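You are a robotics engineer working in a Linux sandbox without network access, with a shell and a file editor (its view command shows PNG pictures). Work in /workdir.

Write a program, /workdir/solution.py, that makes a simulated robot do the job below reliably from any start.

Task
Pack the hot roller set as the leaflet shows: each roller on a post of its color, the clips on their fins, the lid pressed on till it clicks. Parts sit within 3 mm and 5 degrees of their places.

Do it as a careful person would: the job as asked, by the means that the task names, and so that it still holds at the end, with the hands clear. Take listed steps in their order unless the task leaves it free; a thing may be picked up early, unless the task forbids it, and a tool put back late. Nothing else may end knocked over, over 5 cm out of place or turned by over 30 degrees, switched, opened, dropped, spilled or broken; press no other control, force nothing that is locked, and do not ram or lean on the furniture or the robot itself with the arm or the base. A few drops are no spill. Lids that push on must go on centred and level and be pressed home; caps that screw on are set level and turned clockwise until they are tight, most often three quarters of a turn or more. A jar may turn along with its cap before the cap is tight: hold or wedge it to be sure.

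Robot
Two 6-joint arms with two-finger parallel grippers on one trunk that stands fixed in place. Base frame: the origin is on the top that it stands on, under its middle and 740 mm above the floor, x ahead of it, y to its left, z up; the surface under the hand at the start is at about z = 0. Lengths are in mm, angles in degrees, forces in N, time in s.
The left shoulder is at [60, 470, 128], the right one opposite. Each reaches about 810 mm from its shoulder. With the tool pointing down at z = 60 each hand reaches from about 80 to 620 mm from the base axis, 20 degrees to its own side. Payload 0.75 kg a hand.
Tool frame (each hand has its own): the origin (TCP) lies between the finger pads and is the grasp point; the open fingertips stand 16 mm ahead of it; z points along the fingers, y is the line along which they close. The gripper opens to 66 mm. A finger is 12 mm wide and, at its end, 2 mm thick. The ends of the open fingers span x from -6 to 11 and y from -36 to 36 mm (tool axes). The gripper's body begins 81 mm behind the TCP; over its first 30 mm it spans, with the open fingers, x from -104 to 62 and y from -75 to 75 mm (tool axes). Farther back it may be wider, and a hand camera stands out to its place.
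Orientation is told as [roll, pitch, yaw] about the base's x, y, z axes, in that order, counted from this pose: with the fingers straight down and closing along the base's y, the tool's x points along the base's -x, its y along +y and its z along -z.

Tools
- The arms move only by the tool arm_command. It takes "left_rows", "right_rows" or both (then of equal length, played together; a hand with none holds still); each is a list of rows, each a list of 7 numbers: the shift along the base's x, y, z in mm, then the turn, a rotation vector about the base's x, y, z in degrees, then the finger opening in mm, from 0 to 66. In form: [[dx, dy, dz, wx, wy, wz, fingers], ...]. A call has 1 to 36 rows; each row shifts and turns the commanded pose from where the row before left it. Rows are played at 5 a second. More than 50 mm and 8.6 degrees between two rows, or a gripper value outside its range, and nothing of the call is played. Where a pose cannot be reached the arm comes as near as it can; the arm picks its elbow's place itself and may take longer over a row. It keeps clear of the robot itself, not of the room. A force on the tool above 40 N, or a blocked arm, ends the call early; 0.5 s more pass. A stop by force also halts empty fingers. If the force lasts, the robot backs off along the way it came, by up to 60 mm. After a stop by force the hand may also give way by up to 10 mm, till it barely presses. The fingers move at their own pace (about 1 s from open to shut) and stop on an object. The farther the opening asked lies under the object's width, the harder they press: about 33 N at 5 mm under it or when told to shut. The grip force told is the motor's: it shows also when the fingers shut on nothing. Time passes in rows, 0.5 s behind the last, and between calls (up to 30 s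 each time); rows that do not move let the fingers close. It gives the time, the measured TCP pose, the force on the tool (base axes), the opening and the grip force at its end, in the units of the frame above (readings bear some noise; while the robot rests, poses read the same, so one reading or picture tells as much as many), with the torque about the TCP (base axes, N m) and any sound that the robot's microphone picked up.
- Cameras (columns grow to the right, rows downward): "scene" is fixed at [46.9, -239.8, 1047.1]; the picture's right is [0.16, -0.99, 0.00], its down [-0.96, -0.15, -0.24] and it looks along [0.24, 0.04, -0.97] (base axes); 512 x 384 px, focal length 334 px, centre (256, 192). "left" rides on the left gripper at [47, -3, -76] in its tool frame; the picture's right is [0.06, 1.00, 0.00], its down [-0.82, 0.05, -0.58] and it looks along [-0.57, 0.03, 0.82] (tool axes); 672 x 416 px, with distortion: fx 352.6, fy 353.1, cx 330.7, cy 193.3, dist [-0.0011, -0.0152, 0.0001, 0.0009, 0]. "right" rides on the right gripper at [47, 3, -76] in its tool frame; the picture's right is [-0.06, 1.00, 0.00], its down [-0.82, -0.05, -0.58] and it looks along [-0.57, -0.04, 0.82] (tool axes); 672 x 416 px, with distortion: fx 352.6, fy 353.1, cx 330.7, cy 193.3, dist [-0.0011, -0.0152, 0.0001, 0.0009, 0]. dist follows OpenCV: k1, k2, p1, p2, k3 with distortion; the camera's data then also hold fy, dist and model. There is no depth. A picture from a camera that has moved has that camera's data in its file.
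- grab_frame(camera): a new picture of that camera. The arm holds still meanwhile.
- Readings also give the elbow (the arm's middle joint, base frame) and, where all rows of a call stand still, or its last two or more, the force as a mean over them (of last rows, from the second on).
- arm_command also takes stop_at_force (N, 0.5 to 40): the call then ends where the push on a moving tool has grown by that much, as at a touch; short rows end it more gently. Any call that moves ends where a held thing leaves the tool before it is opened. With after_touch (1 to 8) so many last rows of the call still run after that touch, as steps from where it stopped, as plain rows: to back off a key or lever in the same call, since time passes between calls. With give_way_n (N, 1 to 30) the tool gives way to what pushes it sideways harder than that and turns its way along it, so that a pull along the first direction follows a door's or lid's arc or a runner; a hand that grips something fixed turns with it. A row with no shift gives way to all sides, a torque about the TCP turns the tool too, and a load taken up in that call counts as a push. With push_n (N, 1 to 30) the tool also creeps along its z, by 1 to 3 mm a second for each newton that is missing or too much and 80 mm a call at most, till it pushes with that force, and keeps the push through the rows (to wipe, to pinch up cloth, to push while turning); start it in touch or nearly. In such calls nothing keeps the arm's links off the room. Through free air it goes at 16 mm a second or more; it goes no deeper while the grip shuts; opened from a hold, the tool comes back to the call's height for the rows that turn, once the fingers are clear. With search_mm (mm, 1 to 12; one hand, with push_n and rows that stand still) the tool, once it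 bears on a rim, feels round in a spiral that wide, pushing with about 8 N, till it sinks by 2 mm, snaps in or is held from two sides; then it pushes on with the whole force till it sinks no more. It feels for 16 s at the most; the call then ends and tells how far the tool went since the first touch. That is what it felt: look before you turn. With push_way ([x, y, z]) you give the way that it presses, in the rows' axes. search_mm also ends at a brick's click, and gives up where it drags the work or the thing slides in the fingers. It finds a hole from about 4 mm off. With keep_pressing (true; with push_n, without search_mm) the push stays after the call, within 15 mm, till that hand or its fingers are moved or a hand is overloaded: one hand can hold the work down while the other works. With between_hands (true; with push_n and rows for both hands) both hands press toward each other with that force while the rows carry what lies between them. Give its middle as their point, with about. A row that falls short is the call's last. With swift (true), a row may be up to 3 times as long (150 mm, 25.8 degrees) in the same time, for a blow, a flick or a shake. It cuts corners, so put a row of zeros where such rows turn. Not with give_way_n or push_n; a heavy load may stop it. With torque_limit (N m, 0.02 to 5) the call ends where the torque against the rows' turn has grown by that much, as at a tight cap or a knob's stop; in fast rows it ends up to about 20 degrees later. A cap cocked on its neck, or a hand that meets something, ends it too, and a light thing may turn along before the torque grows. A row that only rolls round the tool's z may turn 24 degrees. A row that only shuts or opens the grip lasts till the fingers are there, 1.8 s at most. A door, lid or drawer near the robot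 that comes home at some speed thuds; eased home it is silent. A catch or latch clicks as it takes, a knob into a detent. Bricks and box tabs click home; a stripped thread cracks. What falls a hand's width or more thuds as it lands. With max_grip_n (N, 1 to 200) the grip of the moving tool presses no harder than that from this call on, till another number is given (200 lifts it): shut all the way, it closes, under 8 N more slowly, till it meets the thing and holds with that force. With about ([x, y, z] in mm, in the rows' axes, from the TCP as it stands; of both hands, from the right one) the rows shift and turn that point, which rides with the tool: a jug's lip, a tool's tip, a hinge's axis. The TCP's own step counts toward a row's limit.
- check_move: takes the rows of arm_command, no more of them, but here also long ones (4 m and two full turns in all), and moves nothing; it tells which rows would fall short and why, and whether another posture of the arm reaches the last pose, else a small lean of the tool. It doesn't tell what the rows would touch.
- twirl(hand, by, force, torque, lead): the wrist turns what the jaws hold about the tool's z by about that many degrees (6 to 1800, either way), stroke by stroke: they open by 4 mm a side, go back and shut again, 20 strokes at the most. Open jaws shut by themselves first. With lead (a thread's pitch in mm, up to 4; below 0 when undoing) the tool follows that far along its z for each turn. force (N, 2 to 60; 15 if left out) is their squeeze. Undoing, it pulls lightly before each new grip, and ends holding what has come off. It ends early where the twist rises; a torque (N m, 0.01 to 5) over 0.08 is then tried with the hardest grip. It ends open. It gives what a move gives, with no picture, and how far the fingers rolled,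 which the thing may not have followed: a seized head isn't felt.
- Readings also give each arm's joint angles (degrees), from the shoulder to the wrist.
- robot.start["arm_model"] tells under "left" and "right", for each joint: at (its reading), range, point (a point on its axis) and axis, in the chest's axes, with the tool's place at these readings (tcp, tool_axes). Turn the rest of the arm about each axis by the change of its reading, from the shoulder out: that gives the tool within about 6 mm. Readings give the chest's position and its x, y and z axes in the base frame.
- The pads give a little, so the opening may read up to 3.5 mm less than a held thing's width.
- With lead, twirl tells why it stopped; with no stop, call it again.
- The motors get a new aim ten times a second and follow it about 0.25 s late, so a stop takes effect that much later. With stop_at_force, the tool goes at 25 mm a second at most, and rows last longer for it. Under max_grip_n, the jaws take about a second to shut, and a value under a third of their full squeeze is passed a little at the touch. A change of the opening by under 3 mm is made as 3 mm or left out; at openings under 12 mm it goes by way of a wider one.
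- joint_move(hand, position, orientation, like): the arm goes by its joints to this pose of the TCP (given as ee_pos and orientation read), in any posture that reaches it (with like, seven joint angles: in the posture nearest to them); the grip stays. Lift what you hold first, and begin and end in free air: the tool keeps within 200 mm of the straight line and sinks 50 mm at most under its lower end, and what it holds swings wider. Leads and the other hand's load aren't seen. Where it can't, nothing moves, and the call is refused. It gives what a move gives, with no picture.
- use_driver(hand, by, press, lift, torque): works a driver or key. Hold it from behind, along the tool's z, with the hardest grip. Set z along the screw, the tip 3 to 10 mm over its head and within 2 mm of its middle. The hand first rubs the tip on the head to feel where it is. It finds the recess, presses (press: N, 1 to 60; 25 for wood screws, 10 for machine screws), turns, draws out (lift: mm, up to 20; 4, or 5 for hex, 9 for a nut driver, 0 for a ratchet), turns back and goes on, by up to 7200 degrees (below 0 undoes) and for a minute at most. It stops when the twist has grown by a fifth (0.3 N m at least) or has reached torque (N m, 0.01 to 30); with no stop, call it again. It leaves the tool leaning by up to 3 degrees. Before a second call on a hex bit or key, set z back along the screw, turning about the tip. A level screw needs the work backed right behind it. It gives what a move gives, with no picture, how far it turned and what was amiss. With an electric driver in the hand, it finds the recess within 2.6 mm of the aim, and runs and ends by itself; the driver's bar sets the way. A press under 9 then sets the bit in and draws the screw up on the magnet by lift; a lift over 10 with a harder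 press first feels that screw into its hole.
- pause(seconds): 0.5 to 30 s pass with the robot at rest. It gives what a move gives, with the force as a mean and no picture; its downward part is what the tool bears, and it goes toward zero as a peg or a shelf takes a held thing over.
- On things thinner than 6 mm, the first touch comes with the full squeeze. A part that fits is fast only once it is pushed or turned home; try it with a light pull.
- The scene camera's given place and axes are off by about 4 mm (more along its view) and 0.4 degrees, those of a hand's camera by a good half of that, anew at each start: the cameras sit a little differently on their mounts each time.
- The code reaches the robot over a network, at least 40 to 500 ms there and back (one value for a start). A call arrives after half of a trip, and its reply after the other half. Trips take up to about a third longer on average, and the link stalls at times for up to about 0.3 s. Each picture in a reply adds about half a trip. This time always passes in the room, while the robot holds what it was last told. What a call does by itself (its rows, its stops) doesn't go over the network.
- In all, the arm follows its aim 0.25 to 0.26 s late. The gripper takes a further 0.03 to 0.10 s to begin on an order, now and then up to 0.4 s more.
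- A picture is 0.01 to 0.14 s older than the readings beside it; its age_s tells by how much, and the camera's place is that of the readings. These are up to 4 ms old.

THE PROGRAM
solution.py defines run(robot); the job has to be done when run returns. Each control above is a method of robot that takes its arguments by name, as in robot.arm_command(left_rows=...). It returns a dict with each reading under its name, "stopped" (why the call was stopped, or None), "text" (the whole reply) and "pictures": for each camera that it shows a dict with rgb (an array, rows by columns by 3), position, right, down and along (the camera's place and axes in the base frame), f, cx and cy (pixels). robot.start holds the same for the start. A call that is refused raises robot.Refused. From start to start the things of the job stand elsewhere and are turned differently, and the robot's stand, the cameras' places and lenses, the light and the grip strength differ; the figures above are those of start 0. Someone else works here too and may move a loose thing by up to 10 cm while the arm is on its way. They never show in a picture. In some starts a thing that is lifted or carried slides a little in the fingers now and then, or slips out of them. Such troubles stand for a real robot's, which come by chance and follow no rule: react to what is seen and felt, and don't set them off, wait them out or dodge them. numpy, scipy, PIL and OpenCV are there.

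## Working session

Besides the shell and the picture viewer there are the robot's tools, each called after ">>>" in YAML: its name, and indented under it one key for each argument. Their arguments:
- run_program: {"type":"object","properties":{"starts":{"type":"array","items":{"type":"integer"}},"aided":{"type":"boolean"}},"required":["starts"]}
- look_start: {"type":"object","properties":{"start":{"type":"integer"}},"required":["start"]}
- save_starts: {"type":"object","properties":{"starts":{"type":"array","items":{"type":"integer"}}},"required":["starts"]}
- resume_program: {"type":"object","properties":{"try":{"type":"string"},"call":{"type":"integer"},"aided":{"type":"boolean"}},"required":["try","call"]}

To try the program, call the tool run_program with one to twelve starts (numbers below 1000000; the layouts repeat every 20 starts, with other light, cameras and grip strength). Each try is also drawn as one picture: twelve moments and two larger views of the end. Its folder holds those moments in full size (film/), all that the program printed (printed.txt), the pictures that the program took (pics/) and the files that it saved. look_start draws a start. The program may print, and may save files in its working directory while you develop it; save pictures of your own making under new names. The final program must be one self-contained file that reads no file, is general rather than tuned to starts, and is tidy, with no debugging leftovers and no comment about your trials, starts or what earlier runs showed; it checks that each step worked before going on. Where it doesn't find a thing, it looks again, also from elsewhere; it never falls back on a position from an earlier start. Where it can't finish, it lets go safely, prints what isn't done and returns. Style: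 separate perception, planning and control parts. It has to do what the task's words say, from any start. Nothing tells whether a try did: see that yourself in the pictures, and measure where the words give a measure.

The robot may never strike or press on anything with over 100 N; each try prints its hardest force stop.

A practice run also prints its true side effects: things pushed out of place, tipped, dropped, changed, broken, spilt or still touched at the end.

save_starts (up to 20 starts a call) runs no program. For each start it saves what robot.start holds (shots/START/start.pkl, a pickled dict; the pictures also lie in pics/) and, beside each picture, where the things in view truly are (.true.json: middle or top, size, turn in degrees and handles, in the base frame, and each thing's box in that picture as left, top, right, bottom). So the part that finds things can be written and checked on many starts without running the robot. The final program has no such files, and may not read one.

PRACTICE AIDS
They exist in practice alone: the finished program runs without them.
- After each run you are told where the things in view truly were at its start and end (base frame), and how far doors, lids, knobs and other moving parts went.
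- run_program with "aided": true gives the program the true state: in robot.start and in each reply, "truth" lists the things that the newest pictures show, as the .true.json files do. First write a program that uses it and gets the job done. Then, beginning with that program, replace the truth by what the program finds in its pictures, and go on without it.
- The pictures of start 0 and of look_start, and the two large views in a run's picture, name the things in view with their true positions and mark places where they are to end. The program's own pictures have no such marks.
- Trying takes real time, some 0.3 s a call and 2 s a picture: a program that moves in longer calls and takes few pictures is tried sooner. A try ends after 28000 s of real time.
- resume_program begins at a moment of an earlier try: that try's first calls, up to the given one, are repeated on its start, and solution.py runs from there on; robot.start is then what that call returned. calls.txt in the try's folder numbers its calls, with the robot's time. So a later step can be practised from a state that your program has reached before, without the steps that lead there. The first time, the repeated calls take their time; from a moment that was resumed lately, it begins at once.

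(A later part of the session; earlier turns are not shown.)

```bash
cd /workdir && cat src/10_geometry.py src/20_models.py
```

```text
"""Pack the hot roller set: rollers on their posts, clips on their fins, lid on top.

The file has five parts: geometry, models, perception, planning and control; the job at its end
puts them together. Lengths are in mm and angles in degrees; a pose is a 4 x 4 matrix.
"""
from contextlib import contextmanager, suppress
from copy import copy
from dataclasses import dataclass, replace
from functools import lru_cache, partial
from itertools import product

import cv2
import numpy as np
from scipy.optimize import least_squares
from scipy.spatial import ConvexHull
from scipy.spatial.transform import Rotation

# ==================================================================================================
# Geometry
# ==================================================================================================

UP = np.array([0.0, 0.0, 1.0])
POINTING_DOWN = np.diag([-1.0, 1.0, -1.0])


def turn(vector):
    """The rotation matrix of a rotation vector."""
    return cv2.Rodrigues(np.radians(np.asarray(vector, float)))[0]


def turn_of(matrix):
    """The rotation vector of a rotation matrix."""
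    return Rotation.from_matrix(matrix[:3, :3]).as_rotvec(degrees=True)


def about_x(angle):
    return turn([angle, 0, 0])


def about_y(angle):
    return turn([0, angle, 0])


def about_z(angle):
    return turn([0, 0, angle])


def pose(rotation=np.eye(3), place=(0, 0, 0)):
    matrix = np.eye(4)
    matrix[:3, :3], matrix[:3, 3] = rotation, place
    return matrix


def inverse(frame):
    return pose(frame[:3, :3].T, -frame[:3, :3].T @ frame[:3, 3])


def apply(frame, points):
    return np.asarray(points, float) @ frame[:3, :3].T + frame[:3, 3]


def shifted(frame, shift):
    return pose(frame[:3, :3], frame[:3, 3] + shift)


def raised(frame, height):
    return shifted(frame, height * UP)


def nudged(frame, step, pivot):
    """The frame turned about the pivot by step[:3] and shifted by step[3:]."""
    rotation = turn(step[:3])
    return pose(rotation, pivot + step[3:] - rotation @ pivot) @ frame


def levelled(frame, height):
    """The frame set upright at this height."""
    return pose(about_z(heading(frame[:3, 0])), [*frame[:2, 3], height])


def between(first, last, share):
    """The pose that lies this share of the straight way from the first to the last."""
    rotation = turn(share * turn_of(last[:3, :3] @ first[:3, :3].T)) @ first[:3, :3]
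    return pose(rotation, first[:3, 3] + share * (last[:3, 3] - first[:3, 3]))


def length(vector):
    return float(np.linalg.norm(vector))


def unit(vector):
    return np.asarray(vector, float) / length(vector)


def wrap(angle):
    return (angle + 180) % 360 - 180


def heading(vector):
    return float(np.degrees(np.arctan2(vector[1], vector[0])))


def angle_between(first, second):
    return float(np.degrees(np.arccos(np.clip(unit(first) @ unit(second), -1, 1))))


def turn_onto(first, second):
    """The shortest rotation that takes the first direction to the second."""
    axis = np.cross(first, second)
    return turn(unit(axis) * angle_between(first, second)) if length(axis) > 1e-9 else np.eye(3)


def tool_axes(bearing, lean):
    """A hand that points down, leaning by so much toward the bearing, its camera behind it."""
    return about_z(bearing) @ about_y(-lean) @ POINTING_DOWN


def circle(radius, x=0.0, y=0.0, corners=32):
    angles = np.linspace(0, 2 * np.pi, corners, endpoint=False)
    return np.column_stack([x + radius * np.cos(angles), y + radius * np.sin(angles)])


def rectangle(size_x, size_y, x=0.0, y=0.0, rounding=0.0):
    signs = np.array([[1, 1], [-1, 1], [-1, -1], [1, -1]])
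    middles = [x, y] + signs * [size_x / 2 - rounding, size_y / 2 - rounding]
    if not rounding:
        return middles
    ring = circle(rounding, corners=16)
    return np.vstack([middle + ring[np.arange(4 * k, 4 * k + 5) % 16] for k, middle in enumerate(middles)])


def prism(outline, *heights):
    return np.vstack([np.column_stack([outline, np.full(len(outline), z)]) for z in heights])


class Solid:
    """A convex piece of a thing, and the name of its look."""

    def __init__(self, look, *points):
        self.look, self.points = look, np.vstack(points).astype(float)
        hull = ConvexHull(self.points)
        self.planes, self.triangles = np.unique(hull.equations.round(5), axis=0), self.points[hull.simplices]
        self.middle = (self.points.min(0) + self.points.max(0)) / 2
        self.radius = np.linalg.norm(self.points - self.middle, axis=1).max()

    def depths(self, origin, rays):
        """How far each ray runs before it enters the solid."""
        depth = np.full(len(rays), np.inf)
        offset = self.middle - origin
        near = np.flatnonzero(offset @ offset - (rays @ offset) ** 2 < self.radius ** 2)
        if len(near):
            slope = rays[near] @ self.planes[:, :3].T + 1e-12
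            crossing = -(self.planes[:, :3] @ origin + self.planes[:, 3]) / slope
            enter = np.where(slope < 0, crossing, -np.inf).max(1)
            leave = np.where(slope > 0, crossing, np.inf).min(1)
            depth[near] = np.where((0 < enter) & (enter < leave), enter, np.inf)
        return depth

    def skin(self, spacing):
        """Points all over its surface."""
        points = [self.points]
        for triangle in self.triangles:
            count = int(np.linalg.norm(triangle - np.roll(triangle, 1, 0), axis=1).max() / spacing) + 1
            first, second = np.triu_indices(count + 1)
            points.append(np.column_stack([first, second - first, count - second]) / count @ triangle)
        points = np.vstack(points)
        return points[np.unique((points / spacing).round(), axis=0, return_index=True)[1]]

    def distances(self, points):
        """A lower bound on each point's distance from the solid; negative inside it."""
        return (points @ self.planes[:, :3].T + self.planes[:, 3]).max(1)


# ==================================================================================================
# Models: the parts of the set, and the robot
# ==================================================================================================

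BOARD_TOP = 9.4
BOARD_SIZE = (320.0, 780.0)
DECK_HEIGHT = 42.0                    # above the case's foot; the case's frame lies on the deck
LEDGE_DEPTH = 7.5                     # the lid's rim rests so far under the deck
POST_HEIGHT = 45.0
FIN_HEIGHT = 17.0
BLOCK_HEIGHT = 7.3                    # of the blocks at the ends of the fins
ROLLER_HEIGHT = 64.5
LID_HEIGHT = 102.0
ROLLER_RADIUS = {"teal": 17.3, "purple": 14.3, "pink": 11.3}
POST_RADIUS = {"teal": 7.1, "purple": 5.5, "pink": 3.9}
POST_ROWS = {"teal": 45.0, "purple": -5.7, "pink": -50.2}
POST_COLUMNS = (70.3, 27.8, -14.7)
FIN_LINE = -70.2
FIN_PITCH = 48.5
MAST = np.array([[44.0, 0.0, 0.0], [-179.0, 0.0, 600.0]])       # the ends of the robot's mast


@dataclass
class Hold:
    """Where the pads go on a shape, the line along which they close, and how much it is disliked."""
    point: tuple
    across: np.ndarray
    width: float
    cost: float = 0.0


@dataclass(eq=False)
class Shape:
    """What one kind of thing is made of. Its frame lies at its foot, with z up."""
    name: str
    colour: str
    solids: list
    holds: list = ()                  # the ways to take it
    rests: list = ()                  # the ways it can lie, upright first, each with the turn that repeats it
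    awkward_holds: list = ()          # further ways to take it, where there is little room

    def __post_init__(self):
        points = np.vstack([solid.points for solid in self.solids])
        self.points = points[ConvexHull(points).vertices]
        self.middle = (points.min(0) + points.max(0)) / 2
        self.radius = np.linalg.norm(self.points - self.middle, axis=1).max()
        self.skin = np.vstack([solid.skin(max(4.0, solid.radius / 15)) for solid in self.solids])


@dataclass(eq=False)
class Thing:
    shape: Shape
    pose: np.ndarray
    studied: bool = False             # from several sides, so that one view should not overrule its pose

    @property
    def middle(self):
        return apply(self.pose, self.shape.middle)

    @property
    def tilt(self):
        return angle_between(self.pose[:3, 2], UP)

    @property
    def corners(self):
        return apply(self.pose, self.shape.points)

    @property
    def lowest(self):
        return self.corners[:, 2].min()

    @property
    def highest(self):
        return self.corners[:, 2].max()


def resting(shape, rotation, place):
    """The shape turned so, its middle above the place and its lowest point level with it."""
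    thing = Thing(shape, pose(rotation))
    return Thing(shape, pose(rotation, place - np.r_[thing.middle[:2], thing.lowest]))


def case_shape():
    solids = [Solid("dark", prism(rectangle(165, 215, rounding=12.7), -DECK_HEIGHT, -LEDGE_DEPTH)),
              Solid("white", prism(rectangle(155, 205, rounding=11.3), -LEDGE_DEPTH, 0))]
    for colour, x in POST_ROWS.items():
        for y in POST_COLUMNS:
            solids.append(Solid(colour, prism(circle(ROLLER_RADIUS[colour] + 1.6, x, y), 0, 0.2)))
            solids.append(Solid("steel", prism(circle(POST_RADIUS[colour], x, y, 16), 0, POST_HEIGHT - 4),
                                prism(circle(POST_RADIUS[colour] - 1.5, x, y, 16), POST_HEIGHT)))
    for k in (-1, 0, 1):
        solids.append(Solid("dark", prism(rectangle(37.3, 5.1, k * FIN_PITCH, FIN_LINE), 0, FIN_HEIGHT)))
    for k in (-1.5, -0.5, 0.5, 1.5):
        solids.append(Solid("dark", prism(rectangle(6.5, 21.5, k * FIN_PITCH, FIN_LINE), 0, BLOCK_HEIGHT)))
    return Shape("case", "white", solids)


def roller_shape(colour):
    """Its cap bears a coloured disc, its foot has the hole."""
    radius, top = ROLLER_RADIUS[colour], ROLLER_HEIGHT

    def disc(size, *heights):
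        return prism(circle(size, corners=24), *heights)

    solids = [Solid("white", disc(radius, 0, 3.5)), Solid(colour, disc(radius - 1.4, 3.5, top - 6.6)),
              Solid("white", disc(radius, top - 6.6, top - 1.6), disc(radius - 2, top - 0.3)),
              Solid(colour, disc(0.584 * radius, top - 0.3, top)),
              Solid("dark", disc(POST_RADIUS[colour] + 0.8, -0.1, 0.1))]
    holds = [Hold((0, 0, top - 11), about_z(yaw)[:, 1], 2 * radius) for yaw in range(0, 360, 15)]
    holds += [Hold((0, 0, z), np.array([0, side, 0]), 2 * radius, 6) for z in (32, 12) for side in (-1, 1)]
    awkward = [Hold(np.array([0, 0, z]) + aside * across, across, 2 * radius, 2 * abs(aside) + abs(z - 32) / 10)
               for z in (top - 11, 32, 12) for aside in (-5, 0, 5)
               for across in (about_z(yaw + half)[:, 1] for yaw in range(-30, 31, 15) for half in (0, 180))]
    return Shape(f"{colour} roller", colour, solids, holds,
                 [(np.eye(3), 1), (about_y(90), 360), (about_x(180), 1)], awkward)


def clip_shape():
    """Its slot runs along x."""
    leg = [(4.2, 0), (9.1, 0), (11.2, 10.2), (9, 20), (4.2, 20)]
    wing = [(2.2, 23), (5.5, 23), (10.8, 37.2), (8.1, 37.7)]
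    solids = [Solid("orange", prism(rectangle(38, 18), 20, 23))]
    for section, half in ((leg, 19), (wing, 10.8)):
        solids += [Solid("orange", [(x, side * y, z) for y, z in section for x in (-half, half)]) for side in (-1, 1)]
    holds, awkward = [], []
    for side in (-1, 1):
        holds += [Hold((0, 0, z), np.array([0, side, 0]), 22, cost) for z, cost in ((31, 0), (15, 0.5))]
        holds += [Hold((0, 0, z), np.array([side, 0, 0]), 38, cost) for z, cost in ((25, 0), (15, 0.5))]
        awkward += [Hold((x, 0, z), np.array([0, side, 0]), 22, abs(x) / 4) for x in (-14, -7, 0, 7, 14) for z in (7, 13)]
        awkward += [Hold((0, y, z), np.array([side, 0, 0]), 38, abs(y) / 3) for y in (-6, 0, 6) for z in (5, 12, 19)]
        awkward += [Hold((0, 0, 32), np.array(across), 22, 1) for across in ([0, side, 0], [side, 0, 0])]
    return Shape("clip", "orange", solids, holds,
                 [(np.eye(3), 180), (about_x(90), 360), (about_y(90), 360), (about_x(180), 180)], awkward)


def lid_handle(foot):
    return Solid("dark", prism(rectangle(15.4, 67.7, rounding=2), foot, LID_HEIGHT - 2),
                 prism(rectangle(12.4, 64.7, rounding=2), LID_HEIGHT))


def lid_shape():
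    """Its long sides run along y, as the case's do."""
    shell = Solid("lilac", prism(rectangle(163.5, 212.5, rounding=11.5), 0),
                  prism(rectangle(161.5, 210.5, rounding=11.5), 80.7), prism(rectangle(157.5, 206.5, rounding=9.5), 83))
    return Shape("lid", "lilac", [shell, lid_handle(83)],
                 [Hold((0, 0, LID_HEIGHT - 3), np.array([side, 0, 0]), 15) for side in (-1, 1)], [(np.eye(3), 180)])


def held_lid_shape():
    """The lid as the hand that holds it sees it: its handle and, through its clear top, its mouth."""
    return Shape("lid", "clear", [Solid("clear", prism(rectangle(160.6, 210.5, rounding=9), 0, 0.2)), lid_handle(85.2)])


@lru_cache(maxsize=None)
def fingers_shape(opening):
    """The two fingers, in the tool's frame."""
    layers = [(16.5, -1.5, 10.5, 2), (0, -6, 14, 8), (-45, -24, 28, 26), (-56, -26, 31, 29), (-72, -22, 24, 29)]
    return Shape("fingers", "dark", [Solid("dark", [(x, side * (opening / 2 + y), z) for z, back, front, thick in layers
                                                    for x in (back, front) for y in (0, thick)]) for side in (-1, 1)])


@lru_cache(maxsize=None)
def hand_shape(opening):
    """The fingers, the rail, the housings and the camera, in the tool's frame."""
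    body = [Solid("dark", prism(rectangle(size_x, size_y, x), near, far)) for size_x, size_y, x, near, far in
            ((52, 154, 0, -70, -100), (66, 64, 0, -100, -200), (76, 60, -67, -81, -135), (34, 44, 52, -70, -92))]
    return Shape("hand", "dark", fingers_shape(opening).solids + body)


def bench_shape():
    """The board, and the room behind it that the leaflet may take up. Its frame lies under the case."""
    leaflet = Solid("ground", prism(rectangle(210, 560, 283), 0), prism(rectangle(120, 560, 328), 270))
    return Shape("bench", "ground", [Solid("ground", prism(rectangle(*BOARD_SIZE), 0, BOARD_TOP)), leaflet])


def trunk_shape(shoulders):
    """The room that the robot keeps its hands out of, around the arms' bases and the mast."""
    bases = [Solid("dark", prism(circle(112, x, y, 24), 0, 165)) for x, y, _ in shoulders]
    return Shape("trunk", "dark", bases + [Solid("dark", *(prism(circle(47, x, y, 16), z) for x, y, z in MAST))])


CASE, CLIP, LID, HELD_LID, BENCH = case_shape(), clip_shape(), lid_shape(), held_lid_shape(), bench_shape()
HANDLE = Shape("handle", "dark", LID.solids[1:])
ROLLERS = {colour: roller_shape(colour) for colour in ROLLER_RADIUS}
PARTS = [*ROLLERS.values(), CLIP]


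@dataclass(eq=False)
class Slot:
    """A place in the case, and what goes there."""
    name: str
    shape: Shape
    place: tuple
    entry: float                      # how far above its place that thing meets its post, fin or edge
    forces: tuple                     # the pushes that seat it
    lean: float = 36.0                # the most that a hand may lean while it does so


SLOTS = [Slot(f"{colour} roller {k + 1}", ROLLERS[colour], (x, y, 0), POST_HEIGHT, (10, 16, 22))
         for colour, x in POST_ROWS.items() for k, y in enumerate(POST_COLUMNS)]
SLOTS += [Slot(f"clip {k + 1}", CLIP, (x * FIN_PITCH, FIN_LINE, 0), FIN_HEIGHT, (19, 25, 29))
          for k, x in enumerate((0, 1, -1))]
LID_SLOT = Slot("lid", LID, (0, 0, -LEDGE_DEPTH), LEDGE_DEPTH, (24, 28, 32), 46.0)

FULL_OPENING = 66.0
PAD = np.array([3.0, 0.0, 5.0])       # the middle of the finger pads, in the tool's frame
CAMERA = np.array([47.0, 0.0, -76.0])
SIGHT = unit([-0.38, 0.0, 0.92])      # the camera's line of sight just clear of the fingertips
CLOSE_SIGHT = unit([-0.3, 0.0, 0.95])  # and the one nearest to the tool's axis that is still well in the picture


class Kinematics:
    """One arm's chain. The joints are waist, shoulder, elbow, forearm roll, wrist pitch and roll."""

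    LOW = np.array([-170, -85, 28, -150, 10, -165])
    HIGH = np.array([170, 78, 156, 150, 120, 165])

    def __init__(self, model, chest):
        shoulder, elbow, wrist = (np.array(model["point"][k]) for k in (1, 3, 5))
        self.shoulder = shoulder + chest
        self.upper_arm, self.forearm = length(elbow - shoulder), length(wrist - elbow)
        self.hand = length(model["tcp"] - wrist)

    def forward(self, joints):
        axes = about_z(joints[0]) @ about_y(joints[1])
        place = self.shoulder + self.upper_arm * axes[:, 2]
        axes = axes @ about_y(joints[2])
        place = place + self.forearm * axes[:, 2]
        axes = axes @ about_z(joints[3]) @ about_y(joints[4]) @ about_z(joints[5])
        return pose(axes, place + self.hand * axes[:, 2])

    def joints(self, tools):
        """The joints, elbow up, for one pose of the tool or many; out of reach, the arm is stretched."""
        x, y, z, place = np.moveaxis(tools[..., :3, :], -1, 0)
        way, first, second = place - self.hand * z - self.shoulder, self.upper_arm, self.forearm
        elbow = np.arccos(np.clip(((way ** 2).sum(-1) - first ** 2 - second ** 2) / (2 * first * second), -1, 1))
        shoulder = (np.arctan2(np.hypot(way[..., 0], way[..., 1]), way[..., 2])
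                    - np.arctan2(second * np.sin(elbow), first + second * np.cos(elbow)))
        waist, pitch = np.arctan2(way[..., 1], way[..., 0]), shoulder + elbow
        side = np.stack([-np.sin(waist), np.cos(waist), np.zeros_like(waist)], -1)
        fore = np.stack([np.sin(pitch) * np.cos(waist), np.sin(pitch) * np.sin(waist), np.cos(pitch)], -1)
        roll = np.arctan2((z * side).sum(-1), (z * np.cross(side, fore)).sum(-1))
        bend = np.arccos(np.clip((z * fore).sum(-1), -1, 1))
        twist = np.arctan2((y * fore).sum(-1), -(x * fore).sum(-1))
        return np.degrees(np.stack([waist, shoulder, elbow, roll, bend, twist], -1))

    def mast_gap(self, joints):
        """How near the forearm's middle line comes to that of the mast."""
        waist, shoulder, elbow = np.moveaxis(np.radians(joints[..., :3]), -1, 0)
        upper, fore = (np.stack([np.sin(pitch) * np.cos(waist), np.sin(pitch) * np.sin(waist), np.cos(pitch)], -1)
                       for pitch in (shoulder, shoulder + elbow))
        points = [self.shoulder + self.upper_arm * upper + share * self.forearm * fore for share in (0.4, 0.7, 1)]
        return np.linalg.norm(np.cross(points - MAST[0], unit(MAST[1] - MAST[0])), axis=-1).min(0)

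    def strain(self, tools):
        """How awkward each pose is for the arm; infinite where it is out of reach."""
        joints = self.joints(tools)
        _, _, elbow, roll, bend, twist = np.moveaxis(joints, -1, 0)
        gap = self.mast_gap(joints)
        excess = ((58 - elbow) / 9, (elbow - 135) / 20, (30 - bend) / 15, (bend - 105) / 9, (100 - gap) / 15)
        cost = (np.maximum(excess, 0) ** 2).sum(0) + (roll / 35) ** 2 + (twist / 80) ** 2
        return np.where(((self.LOW < joints) & (joints < self.HIGH)).all(-1) & (gap > 75), cost, np.inf)

    def drawn_in(self, tool):
        """The pose moved toward the shoulder as far as it takes for the arm not to be stretched."""
        inward = unit((self.shoulder - tool[:3, 3]) * [1, 1, 0])
        tools = np.array([shifted(tool, step * inward) for step in range(0, 200, 4)])
        joints = self.joints(tools)
        return tools[np.argmax((joints[:, 2] > self.LOW[2]) & (joints[:, 4] < self.HIGH[4]))]
```

```bash
cd /workdir && cat runs/020_start187/printed.txt | head -60; cat light.py; cat hook.py
```

```text
#51 teal roller 1: the teal roller slipped out of the hand
#133 teal roller 3: the right arm was not able to get there
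#299 DROP pink roller [ 325. -267.  180.]
#300 pink roller 3: the pink roller slipped out of the hand
#361 DROP clip [ 370. -102.  169.]
#362 clip 2: the clip slipped out of the hand
#374 clip 2: the clip cannot be taken as it lies
#465 clip 2: the clip slipped out of the hand
#725 The set is packed and shut.
#725 t 1902.2 cpu 924
"""Light(run): the calibrated pictures and the calls of a try, without replaying it all"""
exec(open('/workdir/dev.py').read())
import os
class End(BaseException): pass
class Light:
    def __init__(s,run):
        s.run=run; s.start,s.log=load_log(run); s.C={}
        class R: start=s.start; Refused=End
        s.job=Job(R()); s.arm={a.side:a for a in s.job.arms}; f=f'/tmp/l_{run}.pkl'; m=f'/workdir/runs/{run}/meta.pkl'; s.meta=[]
        if os.path.exists(m):
            fh=open(m,'rb')
            while True:
                try: s.meta.append(pickle.load(fh))
                except Exception: break
            d=s.meta[-1]; cal,s.case=d['cal'],[x for x in s.meta if x['calibrated']][0]['case'] if d['calibrated'] else d['case']
        else:
            if not os.path.exists(f): s.calibrate(f)
            cal,s.case=pickle.load(open(f,'rb'))
        for h,(v,b) in cal.items(): s.arm[h].calibration.values=v; s.arm[h].balance=b
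    def calibrate(s,f):
        G={}; exec(compile(open(f'/workdir/runs/{s.run}/solution.py').read(),'sol','exec'),G); k=[0]
        class Fake:
            start=s.start; Refused=End
            def __getattr__(_,name):
                def call(**a):
                    n,args,r=s.log[k[0]]; k[0]+=1; assert n==name
                    return dict(r,pictures={c:dict(p,rgb=cv2.imdecode(p['rgb'],1)) for c,p in r['pictures'].items()})
                return call
        j=G['Job'](Fake())
        try: j.find_case(); j.calibrate()
        except Exception as e: print(e)
        pickle.dump(({a.side:(a.calibration.values,a.balance) for a in j.arms},j.scene.case.pose),open(f,'wb'))
    def looks(s,a=0,b=9999): return [k+1 for k,e in enumerate(s.log) if e[0]=='grab_frame' and a<=k+1<=b]
    def view(s,k):
        if k not in s.C:
            n,a,r=s.log[k-1]; arm=s.arm[a['camera']]; arm.note([e[2] for e in s.log[:k] if e[0]!='grab_frame' and 'refused' not in e[2]][-1])
            arm.robot.grab_frame=lambda camera:dict(r,pictures={c:dict(p,rgb=cv2.imdecode(p['rgb'],1)) for c,p in r['pictures'].items()})
            s.C[k]=v=arm.look(); v.k=k; v.tool=arm.tool; v.side=arm.side
        return s.C[k]
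    def scene(s,filled=0,k=None):
        sc=s.job.scene=Scene(s.job.shoulders,s.case.copy()); sc.filled=SLOTS[:filled] if isinstance(filled,int) else [SLOTS[i] for i in filled]
        if k:
            d=[x for x in s.meta if x['k']<=k][-1]; sc.case.pose=d['case'].copy(); sc.loose=[Thing(shape_named(n),p.copy(),l) for n,p,l in d['loose']]; sc.filled=[x for x in SLOTS+[LID_SLOT] if x.name in d['filled']]
        return sc
    def calls(s,a,b):
        for k in range(a,b+1):
            n,args,r=s.log[k-1]
            if n=='grab_frame': print(k,'look',args['camera']); continue
            h='left' if 'left_rows' in args or args.get('hand')=='left' else 'right'; arm=s.arm[h]
            if 'refused' in r: print(k,r); continue
            arm.note(r); print(k,h[0],len(args.get(h+'_rows',[])),'tcp',arm.tool[:3,3].round(),'lean',round(float(leans(arm.tool))),'q',arm.kinematics.joints(arm.read).round().astype(int),'w',r[h+'_width'],(r['stopped'] or '')[:50],[f'{x}: {r[x]}'[:150] for x in r if 'reach' in x])
    def show(s,ks,things=(),scale=.5,cols=4):
        ims=[]
        for k in ks:
            im=np.ascontiguousarray(overlay(s.view(k),list(things))[::-1,::-1,::-1]); im=cv2.resize(im,None,fx=scale,fy=scale,interpolation=cv2.INTER_AREA); cv2.putText(im,str(k),(5,18),0,.55,(0,255,0),2); ims.append(im)
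        if cols: grid(ims,cols)
        return ims
def told(sc): return [(t.shape.name,t.middle.round().astype(int).tolist(),round(t.tilt),round(heading(t.pose[:3,2]))) + (('L',) if t.studied else ()) for t in sc.loose],{s.name:np.round(h).astype(int).tolist() for s,h in sc.hints.items() if h}


# ---- development hook (not part of the final program) ----
import pickle, time, traceback


class Recorder:
    def __init__(self, robot):
        self.robot, self.start, self.n, self.Refused, self.t = robot, robot.start, 0, robot.Refused, 0.0
        self.file = open("log.pkl", "wb")
        self.keep(robot.start)

    def keep(self, entry):
        pickle.dump(entry, self.file)
        self.file.flush()

    def __getattr__(self, name):
        def call(**args):
            self.n += 1
            try:
                reply = getattr(self.robot, name)(**args)
            except self.robot.Refused as e:
                self.keep((name, args, {"refused": str(e)}))
                raise
            kept = dict(reply)
            kept["pictures"] = {c: dict(p, rgb=cv2.imencode(".png", p["rgb"])[1]) for c, p in reply.get("pictures", {}).items()}
            self.keep((name, args, kept))
            self.t = reply.get("time", self.t)
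            if name == "grab_frame" and _job and _job[0].scene:
                j = _job[0]
                pickle.dump(dict(k=self.n, cal={a.side: (a.calibration.values, a.balance) for a in j.arms},
                                 calibrated=bool(j.right.calibration.values.any()), case=j.scene.case.pose,
                                 loose=[(t.shape.name, t.pose, t.studied) for t in j.scene.loose],
                                 hints={s.name: list(v) for s, v in j.scene.hints.items()},
                                 loads={a.side: a.load and (a.load.shape.name, a.load.pose) for a in j.arms},
                                 filled=[s.name for s in j.scene.filled]), _meta)
                _meta.flush()
            return reply
        return call


_run, _print, _rec, _job, _meta, _trace = run, print, [], [], None, None


def _told(x):
    if isinstance(x, Transfer):
        return f"<{x.arm.side[0]}{x.cost:.0f} {_told(x.thing)} lean {leans(x.thing.pose @ x.grip):.0f}>{leans(x.goal @ x.grip):.0f} w{x.width:.0f} " + ("SLOT>" if x.slot else f"to {_told(Thing(x.thing.shape, x.goal))}>")
    if isinstance(x, Thing):
        return f"{x.shape.name.split()[0]}{x.middle.round().astype(int).tolist()}t{x.tilt:.0f}{'L' * x.studied}".replace(" ", "")
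    if isinstance(x, np.ndarray):
        return str((x[:3, 3] if x.shape == (4, 4) else x).round().astype(int).tolist()).replace(" ", "")
    if isinstance(x, (list, tuple)):
        return f"[{len(x)}]" if len(x) > 3 else "[" + ",".join(map(_told, x)) + "]"
    if isinstance(x, float):
        return f"{x:.1f}"
    return getattr(x, "name", None) or getattr(x, "side", None) or ("v" if isinstance(x, View) else str(x))


def _traced(owner, name):
    inner = getattr(owner, name)

    def outer(me, *a, **k):
        if isinstance(me, Job) and not _job:
            _job.append(me)
        n, out = _rec[0].n, None
        try:
            out = inner(me, *a, **k)
            return out
        except Setback as e:
            out = f"!{e}"
            raise
        finally:
            extra = " | " + " ".join(map(_told, _job[0].scene.loose)) + " h" + str({s.name[:4]: [_told(p) for p in v] for s, v in _job[0].scene.hints.items() if v}) if name in ("update", "survey") and _job[0].scene else ""
            _print(f"{n}-{_rec[0].n} {name}({' '.join(map(_told, a))}) {'' if out is None else _told(out)}{extra}", file=_trace, flush=True)
    setattr(owner, name, outer)


def print(*a):
    _print(*(["#%d" % _rec[0].n] if _rec else []), *a, flush=True)
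    if _trace:
        _print("#%d" % _rec[0].n, *a, file=_trace, flush=True)


def run(robot):
    global _meta, _trace
    _meta, _trace = open("meta.pkl", "wb"), open("trace.txt", "w")
    for name in "survey calibrate choose inspect pick insert seat check set_down find_fallen update refind_case".split():
        _traced(Job, name)
    rec = Recorder(robot)
    _rec.append(rec)
    try:
        DEV(rec) if "DEV" in globals() else _run(rec)
    except Exception:
        print(traceback.format_exc()[-700:])
    finally:
        print("t", rec.t, "cpu", round(time.process_time()))
```

```bash
cd /workdir && sed -n 1,340p src/30_perception.py
```

```text
# ==================================================================================================
# Perception
# ==================================================================================================

PALETTE = {"teal": (40, 135, 120), "purple": (105, 62, 140), "pink": (205, 95, 125),
           "orange": (160, 80, 25), "white": (215, 205, 195), "dark": (55, 52, 50),
           "steel": (160, 150, 140), "lilac": (135, 112, 108), "clear": (160, 135, 115), "ground": (185, 160, 125)}
LOOKS = list(PALETTE)
NEUTRAL = (225, 205, 182)             # the tint that all colours fade to in sheen and shade
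HUES = {"teal": (155, 19, 0.19), "purple": (62, 22, 0.16), "pink": (0, 24, 0.24), "orange": (-60, 16, 0.48)}
WOOD_HUE, WOOD_REDNESS = -63, 0.28    # wood has nearly the colour of the clips, but stays under both of these


def contrast(inside, outside):
    """The mix of red, green and blue that falls from one look to the other, and little at a shadow."""
    first, second = np.array(PALETTE[inside], float), np.array(PALETTE[outside], float)
    pair = {inside, outside}
    if inside == outside or pair in ({"steel", "white"}, {"steel", "ground"}):
        return np.zeros(3)
    if inside == "clear":
        return unit([0.25, 0.75, -0.8])
    if "dark" in pair or pair == {"lilac", "white"}:
        return unit(first - second)
    if inside in HUES and outside not in HUES:
        return unit(first - unit(second) * (first @ unit(second)))
    if outside in HUES and inside not in HUES:
        return unit(unit(first) * (second @ unit(first)) - second)
    return unit(unit(first) - unit(second))


CONTRASTS = np.array([[contrast(inside, outside) for outside in LOOKS] for inside in LOOKS])


class View:
    """A picture, the pose of its camera, and which of its pixels the robot hides."""

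    def __init__(self, picture, balance=(1, 1, 1)):
        balanced = np.minimum(picture["rgb"] * np.array(balance), 255 * min(balance))      # glare stays white
        self.rgb = cv2.GaussianBlur(balanced.astype(np.float32), (0, 0), 0.8)
        self.size, self.glare = np.array(self.rgb.shape[1::-1]), picture["rgb"].max(2) > 235
        self.matrix = np.array([[picture["f"], 0, picture["cx"]],
                                [0, picture.get("fy", picture["f"]), picture["cy"]], [0, 0, 1]])
        self.distortion = np.array(picture.get("dist", np.zeros(5)), float)
        axes = np.column_stack([picture["right"], picture["down"], picture["along"]])
        self.camera = pose(Rotation.from_matrix(axes).as_matrix(), picture["position"])
        self.hidden = np.zeros(self.rgb.shape[:2], bool)
        self.tints = self.measure_tints()
        self.colours = {name: tint > 1 for name, tint in self.tints.items()}

    def measure_tints(self):
        """For each colour, how strongly each pixel has it; from 1 on there is no doubt."""
        logs = np.log(self.rgb / np.array(NEUTRAL, np.float32) + 0.03)
        red, blue = logs[..., 0] - logs[..., 1], logs[..., 2] - (logs[..., 0] + logs[..., 1]) / 2
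        hue, strength = np.degrees(np.arctan2(blue, red)), np.hypot(red, blue)
        lit = self.rgb.max(2) > 22
        tints = {name: (lit & (abs(wrap(hue - middle)) < spread)) * strength / enough
                 for name, (middle, spread, enough) in HUES.items()}
        tints["orange"] *= (hue > WOOD_HUE) | (red > WOOD_REDNESS)
        return tints

    def unmasked(self):
        view = copy(self)
        view.hidden = np.zeros_like(self.hidden)
        return view

    @property
    def place(self):
        return self.camera[:3, 3]

    def ahead(self, points):
        return (points - self.place) @ self.camera[:3, 2]

    def project(self, points):
        seen = (np.asarray(points, float) - self.place) @ self.camera[:3, :3]
        depth = np.maximum(seen[..., 2], 1.0)
        x, y = np.clip(seen[..., 0] / depth, -20, 20), np.clip(seen[..., 1] / depth, -20, 20)
        k1, k2, p1, p2, k3 = self.distortion
        square = np.minimum(x * x + y * y, 2.0)
        gain = 1 + square * (k1 + square * (k2 + square * k3))
        bent = np.stack([x * gain + 2 * p1 * x * y + p2 * (square + 2 * x * x),
                         y * gain + 2 * p2 * x * y + p1 * (square + 2 * y * y)], -1)
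        return bent * np.diag(self.matrix)[:2] + self.matrix[:2, 2]

    def rays(self, pixels):
        flat = cv2.undistortPoints(np.array(pixels, float).reshape(-1, 1, 2), self.matrix, self.distortion)
        rays = np.column_stack([flat.reshape(-1, 2), np.ones(len(flat))]) @ self.camera[:3, :3].T
        return rays / np.linalg.norm(rays, axis=1, keepdims=True)

    def at_height(self, pixels, height):
        rays = self.rays(pixels)
        return self.place + rays * ((height - self.place[2]) / np.minimum(rays[:, 2], -1e-3))[:, None]

    def shows(self, pixels, border=4):
        """Which of these pixels lie in the picture and are not hidden by the robot."""
        inside = ((pixels > border) & (pixels < self.size - 1 - border)).all(-1)
        columns, rows = np.moveaxis(np.clip(pixels, 0, self.size - 1).astype(int), -1, 0)
        return inside & ~self.hidden[rows, columns]

    def sample(self, image, pixels):
        pixels = pixels.astype(np.float32)
        return cv2.remap(image.astype(np.float32, copy=False), pixels[..., 0], pixels[..., 1], cv2.INTER_LINEAR)


def trace(view, pixels, things):
    """The solid that each pixel shows (None for the ground), and how far away it is."""
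    rays = view.rays(pixels)
    nearest, met = np.full(len(rays), np.inf), np.full(len(rays), None)
    for thing in things:
        origin, local = apply(inverse(thing.pose), view.place), rays @ thing.pose[:3, :3]
        for solid in thing.shape.solids:
            depth = solid.depths(origin, local)
            nearer = depth < nearest
            nearest[nearer], met[nearer] = depth[nearer], solid
    return met, nearest


def first_met(view, pixel, things):
    """About where a small thing is that shows at this pixel: just before the things, or on the ground."""
    depth = min(trace(view, [pixel], things)[1][0] - 30, length(view.at_height([pixel], 25)[0] - view.place))
    return view.place + depth * view.rays([pixel])[0]


def outline(view, thing, spacing=3.0):
    """Points along the outlines of the thing's solids, their outward normals, and their solids."""
    points, normals, solids = [np.zeros((0, 3))], [np.zeros((0, 2))], []
    for solid in thing.shape.solids:
        corners = apply(thing.pose, solid.points)
        if view.ahead(corners).max() < 15:
            continue
        pixels = view.project(corners)
        first = cv2.convexHull(pixels.astype(np.float32), returnPoints=False).ravel()
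        second = np.roll(first, -1)
        sides = pixels[second] - pixels[first]
        lengths = np.linalg.norm(sides, axis=1) + 1e-9
        ends = np.r_[0, np.cumsum(lengths)]
        along = np.arange(spacing / 2, ends[-1], max(spacing, ends[-1] / 600))
        side = np.searchsorted(ends, along) - 1
        share = ((along - ends[side]) / lengths[side])[:, None]
        depths = view.ahead(corners)[:, None]
        near, far = (1 - share) / depths[first[side]], share / depths[second[side]]
        valid = (np.minimum(depths[first[side]], depths[second[side]]) > 15).ravel()
        points.append(((near * corners[first[side]] + far * corners[second[side]]) / (near + far))[valid])
        normals.append((sides[side, ::-1] * [1, -1] / lengths[side, None])[valid])
        solids += [solid] * int(valid.sum())
    return np.vstack(points), np.vstack(normals), np.array(solids, object)


def find_edges(view, things, others, reach):
    """Seek the things' outlines in the picture, up to reach pixels from where they should be.

    Gives the outline points that ought to show, their normals, and how far out each edge was
    found (nan where there is none).
    """
    points, normals, solids = (np.concatenate(part) for part in zip(*(outline(view, t) for t in things)))
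    pixels = view.project(points)
    keep = view.shows(pixels)
    points, normals, solids, pixels = points[keep], normals[keep], solids[keep], pixels[keep]
    if not keep.any():
        return points, normals, np.zeros(0)
    inner, inner_depth = trace(view, pixels - 0.7 * normals, things + others)
    outer, outer_depth = trace(view, pixels + 1.5 * normals, things + others)
    depth = np.linalg.norm(points - view.place, axis=1)
    mix = CONTRASTS[[LOOKS.index(solid.look) for solid in solids],
                    [LOOKS.index(solid.look if solid else "ground") for solid in outer]]
    keep = (inner == solids) & (inner_depth > depth - 40) & (outer_depth > depth - 6) & mix.any(1)
    points, normals, pixels, mix = points[keep], normals[keep], pixels[keep], mix[keep]
    if not keep.any():
        return points, normals, np.zeros(0)
    steps = np.arange(-reach - 1, reach + 1.01, 0.5)
    profile = np.einsum("nsc,nc->ns", view.sample(view.rgb, pixels[:, None] + steps[:, None] * normals[:, None]), mix)
    fall, steps = profile[:, :-2] - profile[:, 2:], steps[1:-1]
    best = (fall * np.exp(-0.5 * (steps / reach) ** 2))[:, 1:-1].argmax(1) + 1
    before, peak, after = (fall[np.arange(len(best)), best + k] for k in (-1, 0, 1))
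    offsets = steps[best] + np.clip(0.25 * (before - after) / np.minimum(before - 2 * peak + after, -1e-6), -0.5, 0.5)
    found = (peak > 0.5 + 0.01 * abs(profile).max(1)) & (best > 1) & (best < len(steps) - 2)
    return points, normals, np.where(found, offsets, np.nan)


@dataclass
class Fit:
    motion: np.ndarray          # takes the things from where they were thought to be to where they are
    edges: int                  # how many outline points lie on an edge
    expected: int               # how many ought to
    information: np.ndarray     # of a small turn about the first thing's middle, and a shift

    @property
    def share(self):
        return self.edges / max(self.expected, 1)


def fit_outlines(views, things, others, spread, axes=np.eye(3), reaches=(8, 6, 4, 3, 2, 2)):
    """Move the things, as one body, till their outlines lie on the pictures' edges.

    spread tells how far they may be turned about and shifted along the axes.
    """
    pivot, step = things[0].middle, np.zeros(6)
    both = np.kron(np.eye(2), axes)
    prior = both @ np.diag(1 / np.array(spread, float) ** 2) @ both.T
    for reach in reaches:
        moved = [Thing(thing.shape, nudged(thing.pose, step, pivot)) for thing in things]
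        slopes, offsets = [], []
        for view in views:
            points, normals, found = find_edges(view, moved, others, reach)
            pixels, centre = view.project(points), moved[0].middle
            slopes.append(np.column_stack(
                [((view.project(apply(nudged(np.eye(4), small, centre), points)) - pixels) * normals).sum(1) / 0.01
                 for small in 0.01 * np.eye(6)]))
            offsets.append(found)
        slopes, offsets = np.vstack(slopes), np.concatenate(offsets)
        expected, slopes, offsets = len(offsets), slopes[~np.isnan(offsets)], offsets[~np.isnan(offsets)]
        change, scale = np.zeros(6), max(reach / 4, 0.6)
        for width in (2 * scale, scale, scale):
            weights = 0.5 / (1 + ((offsets - slopes @ change) / width) ** 2) / max(scale, 1)
            information = slopes.T @ (slopes * weights[:, None])
            change = np.linalg.solve(information + prior, slopes.T @ (weights * offsets) - prior @ step)
        step = step + change
    edges = int((abs(offsets - slopes @ change) < 1.2).sum())
    return Fit(nudged(np.eye(4), step, pivot), edges, expected, information)


def search_case(view):
    """The case's pose by its pattern of coloured discs, and how much of the pattern was seen."""
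    cell, half = 2.5, 44
    xs, ys = np.arange(40, 640, cell), np.arange(-450, 450, cell)
    deck = BOARD_TOP + DECK_HEIGHT
    pixels = view.project(np.stack([*np.meshgrid(xs, ys, indexing="ij"), np.full((len(xs), len(ys)), deck)], -1))
    maps = np.dstack([view.sample(view.colours[colour] & ~view.hidden, pixels) for colour in POST_ROWS])
    best = (0.0, None)
    for yaw in range(0, 360, 4):
        pattern = np.zeros((2 * half + 1, 2 * half + 1, 3), np.float32)
        cv2.circle(pattern, (half, half), half, (-0.5, -0.5, -0.5), -1)
        for k, (colour, x) in enumerate(POST_ROWS.items()):
            radius = (ROLLER_RADIUS[colour] + 1.7) / cell
            for y in POST_COLUMNS:
                row, column, _ = about_z(yaw) @ [x, y - POST_COLUMNS[1], 0] / cell + half
                cv2.circle(pattern, (round(column), round(row)), round(radius),
                           tuple(np.where(np.arange(3) == k, (16 / cell / radius) ** 2, -0.5)), -1)
        _, score, _, (column, row) = cv2.minMaxLoc(cv2.matchTemplate(maps, pattern, cv2.TM_CCORR))
        if score > best[0]:
            middle = pose(about_z(yaw), [xs[row + half], ys[column + half], deck])
            best = (score, middle @ pose(place=[0, -POST_COLUMNS[1], 0]))
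    return best[1], best[0] / (9 * np.pi * (16 / cell) ** 2)


def white_balance(view, case):
    """The gains that give the case's deck its proper white, judged where it does not glare."""
    deck = ~grown(~paint(view, [case], "white") | view.hidden, 4) & ~grown(view.glare, 1)
    gains = np.array(PALETTE["white"]) / np.median(view.rgb[deck], axis=0) if deck.sum() > 200 else np.ones(3)
    return gains / gains.mean()


def search_lid(view, in_bounds):
    """The poses that the lid may have, by dark bars like its handle; the likeliest first."""
    cell, half = 2.5, 24
    xs, ys = np.arange(20, 660, cell), np.arange(-500, 720, cell)
    level = BOARD_TOP + LID_HEIGHT - 8
    pixels = view.project(np.stack([*np.meshgrid(xs, ys, indexing="ij"), np.full((len(xs), len(ys)), level)], -1))
    shown = view.shows(pixels)
    light = np.log(view.sample(view.rgb.mean(2), pixels) + 10)
    dark = np.where(shown, np.clip(np.median(light[shown]) - light, 0, 0.8), 0.3).astype(np.float32)
    scores, yaws = [], np.arange(0, 180, 6)
    for yaw in yaws:
        bar, rim = (cv2.fillConvexPoly(np.zeros((2 * half + 1, 2 * half + 1), np.float32), np.round(
            (rectangle(*size) @ about_z(yaw)[:2, :2].T / cell + half)[:, ::-1]).astype(np.int32), 1)
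            for size in ((14, 68), (50, 108)))
        scores.append(cv2.matchTemplate(dark, bar / bar.sum() - (rim - bar) / (rim - bar).sum(), cv2.TM_CCORR))
    best, which, poses = np.max(scores, 0), np.argmax(scores, 0), []
    for _ in range(4):
        _, score, _, (column, row) = cv2.minMaxLoc(best)
        place = np.array([xs[row + half], ys[column + half], BOARD_TOP])
        if score > 0.2 and in_bounds(place):
            poses.append(pose(about_z(yaws[which[row, column]]), place))
        cv2.circle(best, (column, row), half, 0, -1)
    return poses


def align_colours(view, things, reach=45):
    """The small turn of the things about the camera that lays their colours best on the picture's."""
    score = np.zeros((2 * reach + 1, 2 * reach + 1), np.float32)
    for colour in HUES:
        painted = paint(view, things, colour)
        if painted.any():
            seen = np.where(view.hidden, 0.3, view.colours[colour]).astype(np.float32)
            score += cv2.matchTemplate(np.pad(seen, reach, constant_values=0.3), painted.astype(np.float32),
                                       cv2.TM_CCORR)
    shift = np.array(cv2.minMaxLoc(cv2.GaussianBlur(score, (0, 0), 2))[3]) - reach
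    pixel = np.clip(view.project(things[0].middle), 0, view.size)
    rotation = turn_onto(*view.rays([pixel, pixel + shift]))
    return pose(rotation, view.place - rotation @ view.place)


def paint(view, things, look=None):
    """The pixels that show the things, or only those of their solids that have this look."""
    canvas = np.zeros(view.hidden.shape, np.uint8)
    for thing in sorted(things, key=lambda thing: (thing.shape is not CASE, -length(thing.middle - view.place))):
        level = apply(inverse(thing.pose), view.place)[2]
        for solid in sorted(thing.shape.solids, key=lambda solid: -abs(solid.points[:, 2] - level).min()):
            corners = apply(thing.pose, solid.points)
            if view.ahead(corners).max() > 15:
                hull = cv2.convexHull(np.round(view.project(corners) * 8).astype(np.int32))
                cv2.fillConvexPoly(canvas, hull, int(look in (None, solid.look)), shift=3)
    return canvas > 0


def grown(mask, by):
    return cv2.dilate(mask.astype(np.uint8), np.ones((2 * by + 1, 2 * by + 1), np.uint8)) > 0


def evidence(view, colour, known):
    """For each pixel: up to 1 where it has the colour, -1 where it has none, 0 where it cannot tell."""
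    votes = np.interp(view.tints[colour], (0.35, 0.55, 1), (-1, 0.1, 1)).astype(np.float32)
    votes[(votes < -0.3) & np.any([view.glare, *view.colours.values()], axis=0)] = -0.3
    in_front = [thing for thing in known if thing.shape is not CASE]
    votes[view.hidden | grown(paint(view, known, colour), 4) | (paint(view, in_front, "white") & (votes < 0.8))] = 0
    return votes


def support(views, votes, thing):
    """The votes for the thing, the pixels that could vote, and about how many it covers in all."""
    total = np.zeros(3)
    for view, own in zip(views, votes):
        painted, corners = paint(view, [thing], thing.shape.colour), thing.corners
        if painted.any():
            pixels = view.project(corners).astype(np.float32)
            inside = max(paint(view, [thing]).sum(), 1) / cv2.contourArea(cv2.convexHull(pixels))
            total += own[painted].sum(), np.count_nonzero(own[painted]), painted.sum() / min(inside / 0.8, 1)
    return total


def lay_on_blob(view, votes, thing, reach):
    """The thing moved along the ground, by up to reach pixels, to where it gets most votes."""
    painted = paint(view, [thing], thing.shape.colour).astype(np.uint8)
    left, top, width, height = cv2.boundingRect(painted)
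    if not width:
        return thing
    around = np.pad(votes, reach)[top:top + height + 2 * reach, left:left + width + 2 * reach]
    score = cv2.matchTemplate(around, painted[top:top + height, left:left + width].astype(np.float32), cv2.TM_CCORR)
    shift = np.array(cv2.minMaxLoc(cv2.GaussianBlur(score, (0, 0), 1))[3]) - reach
```

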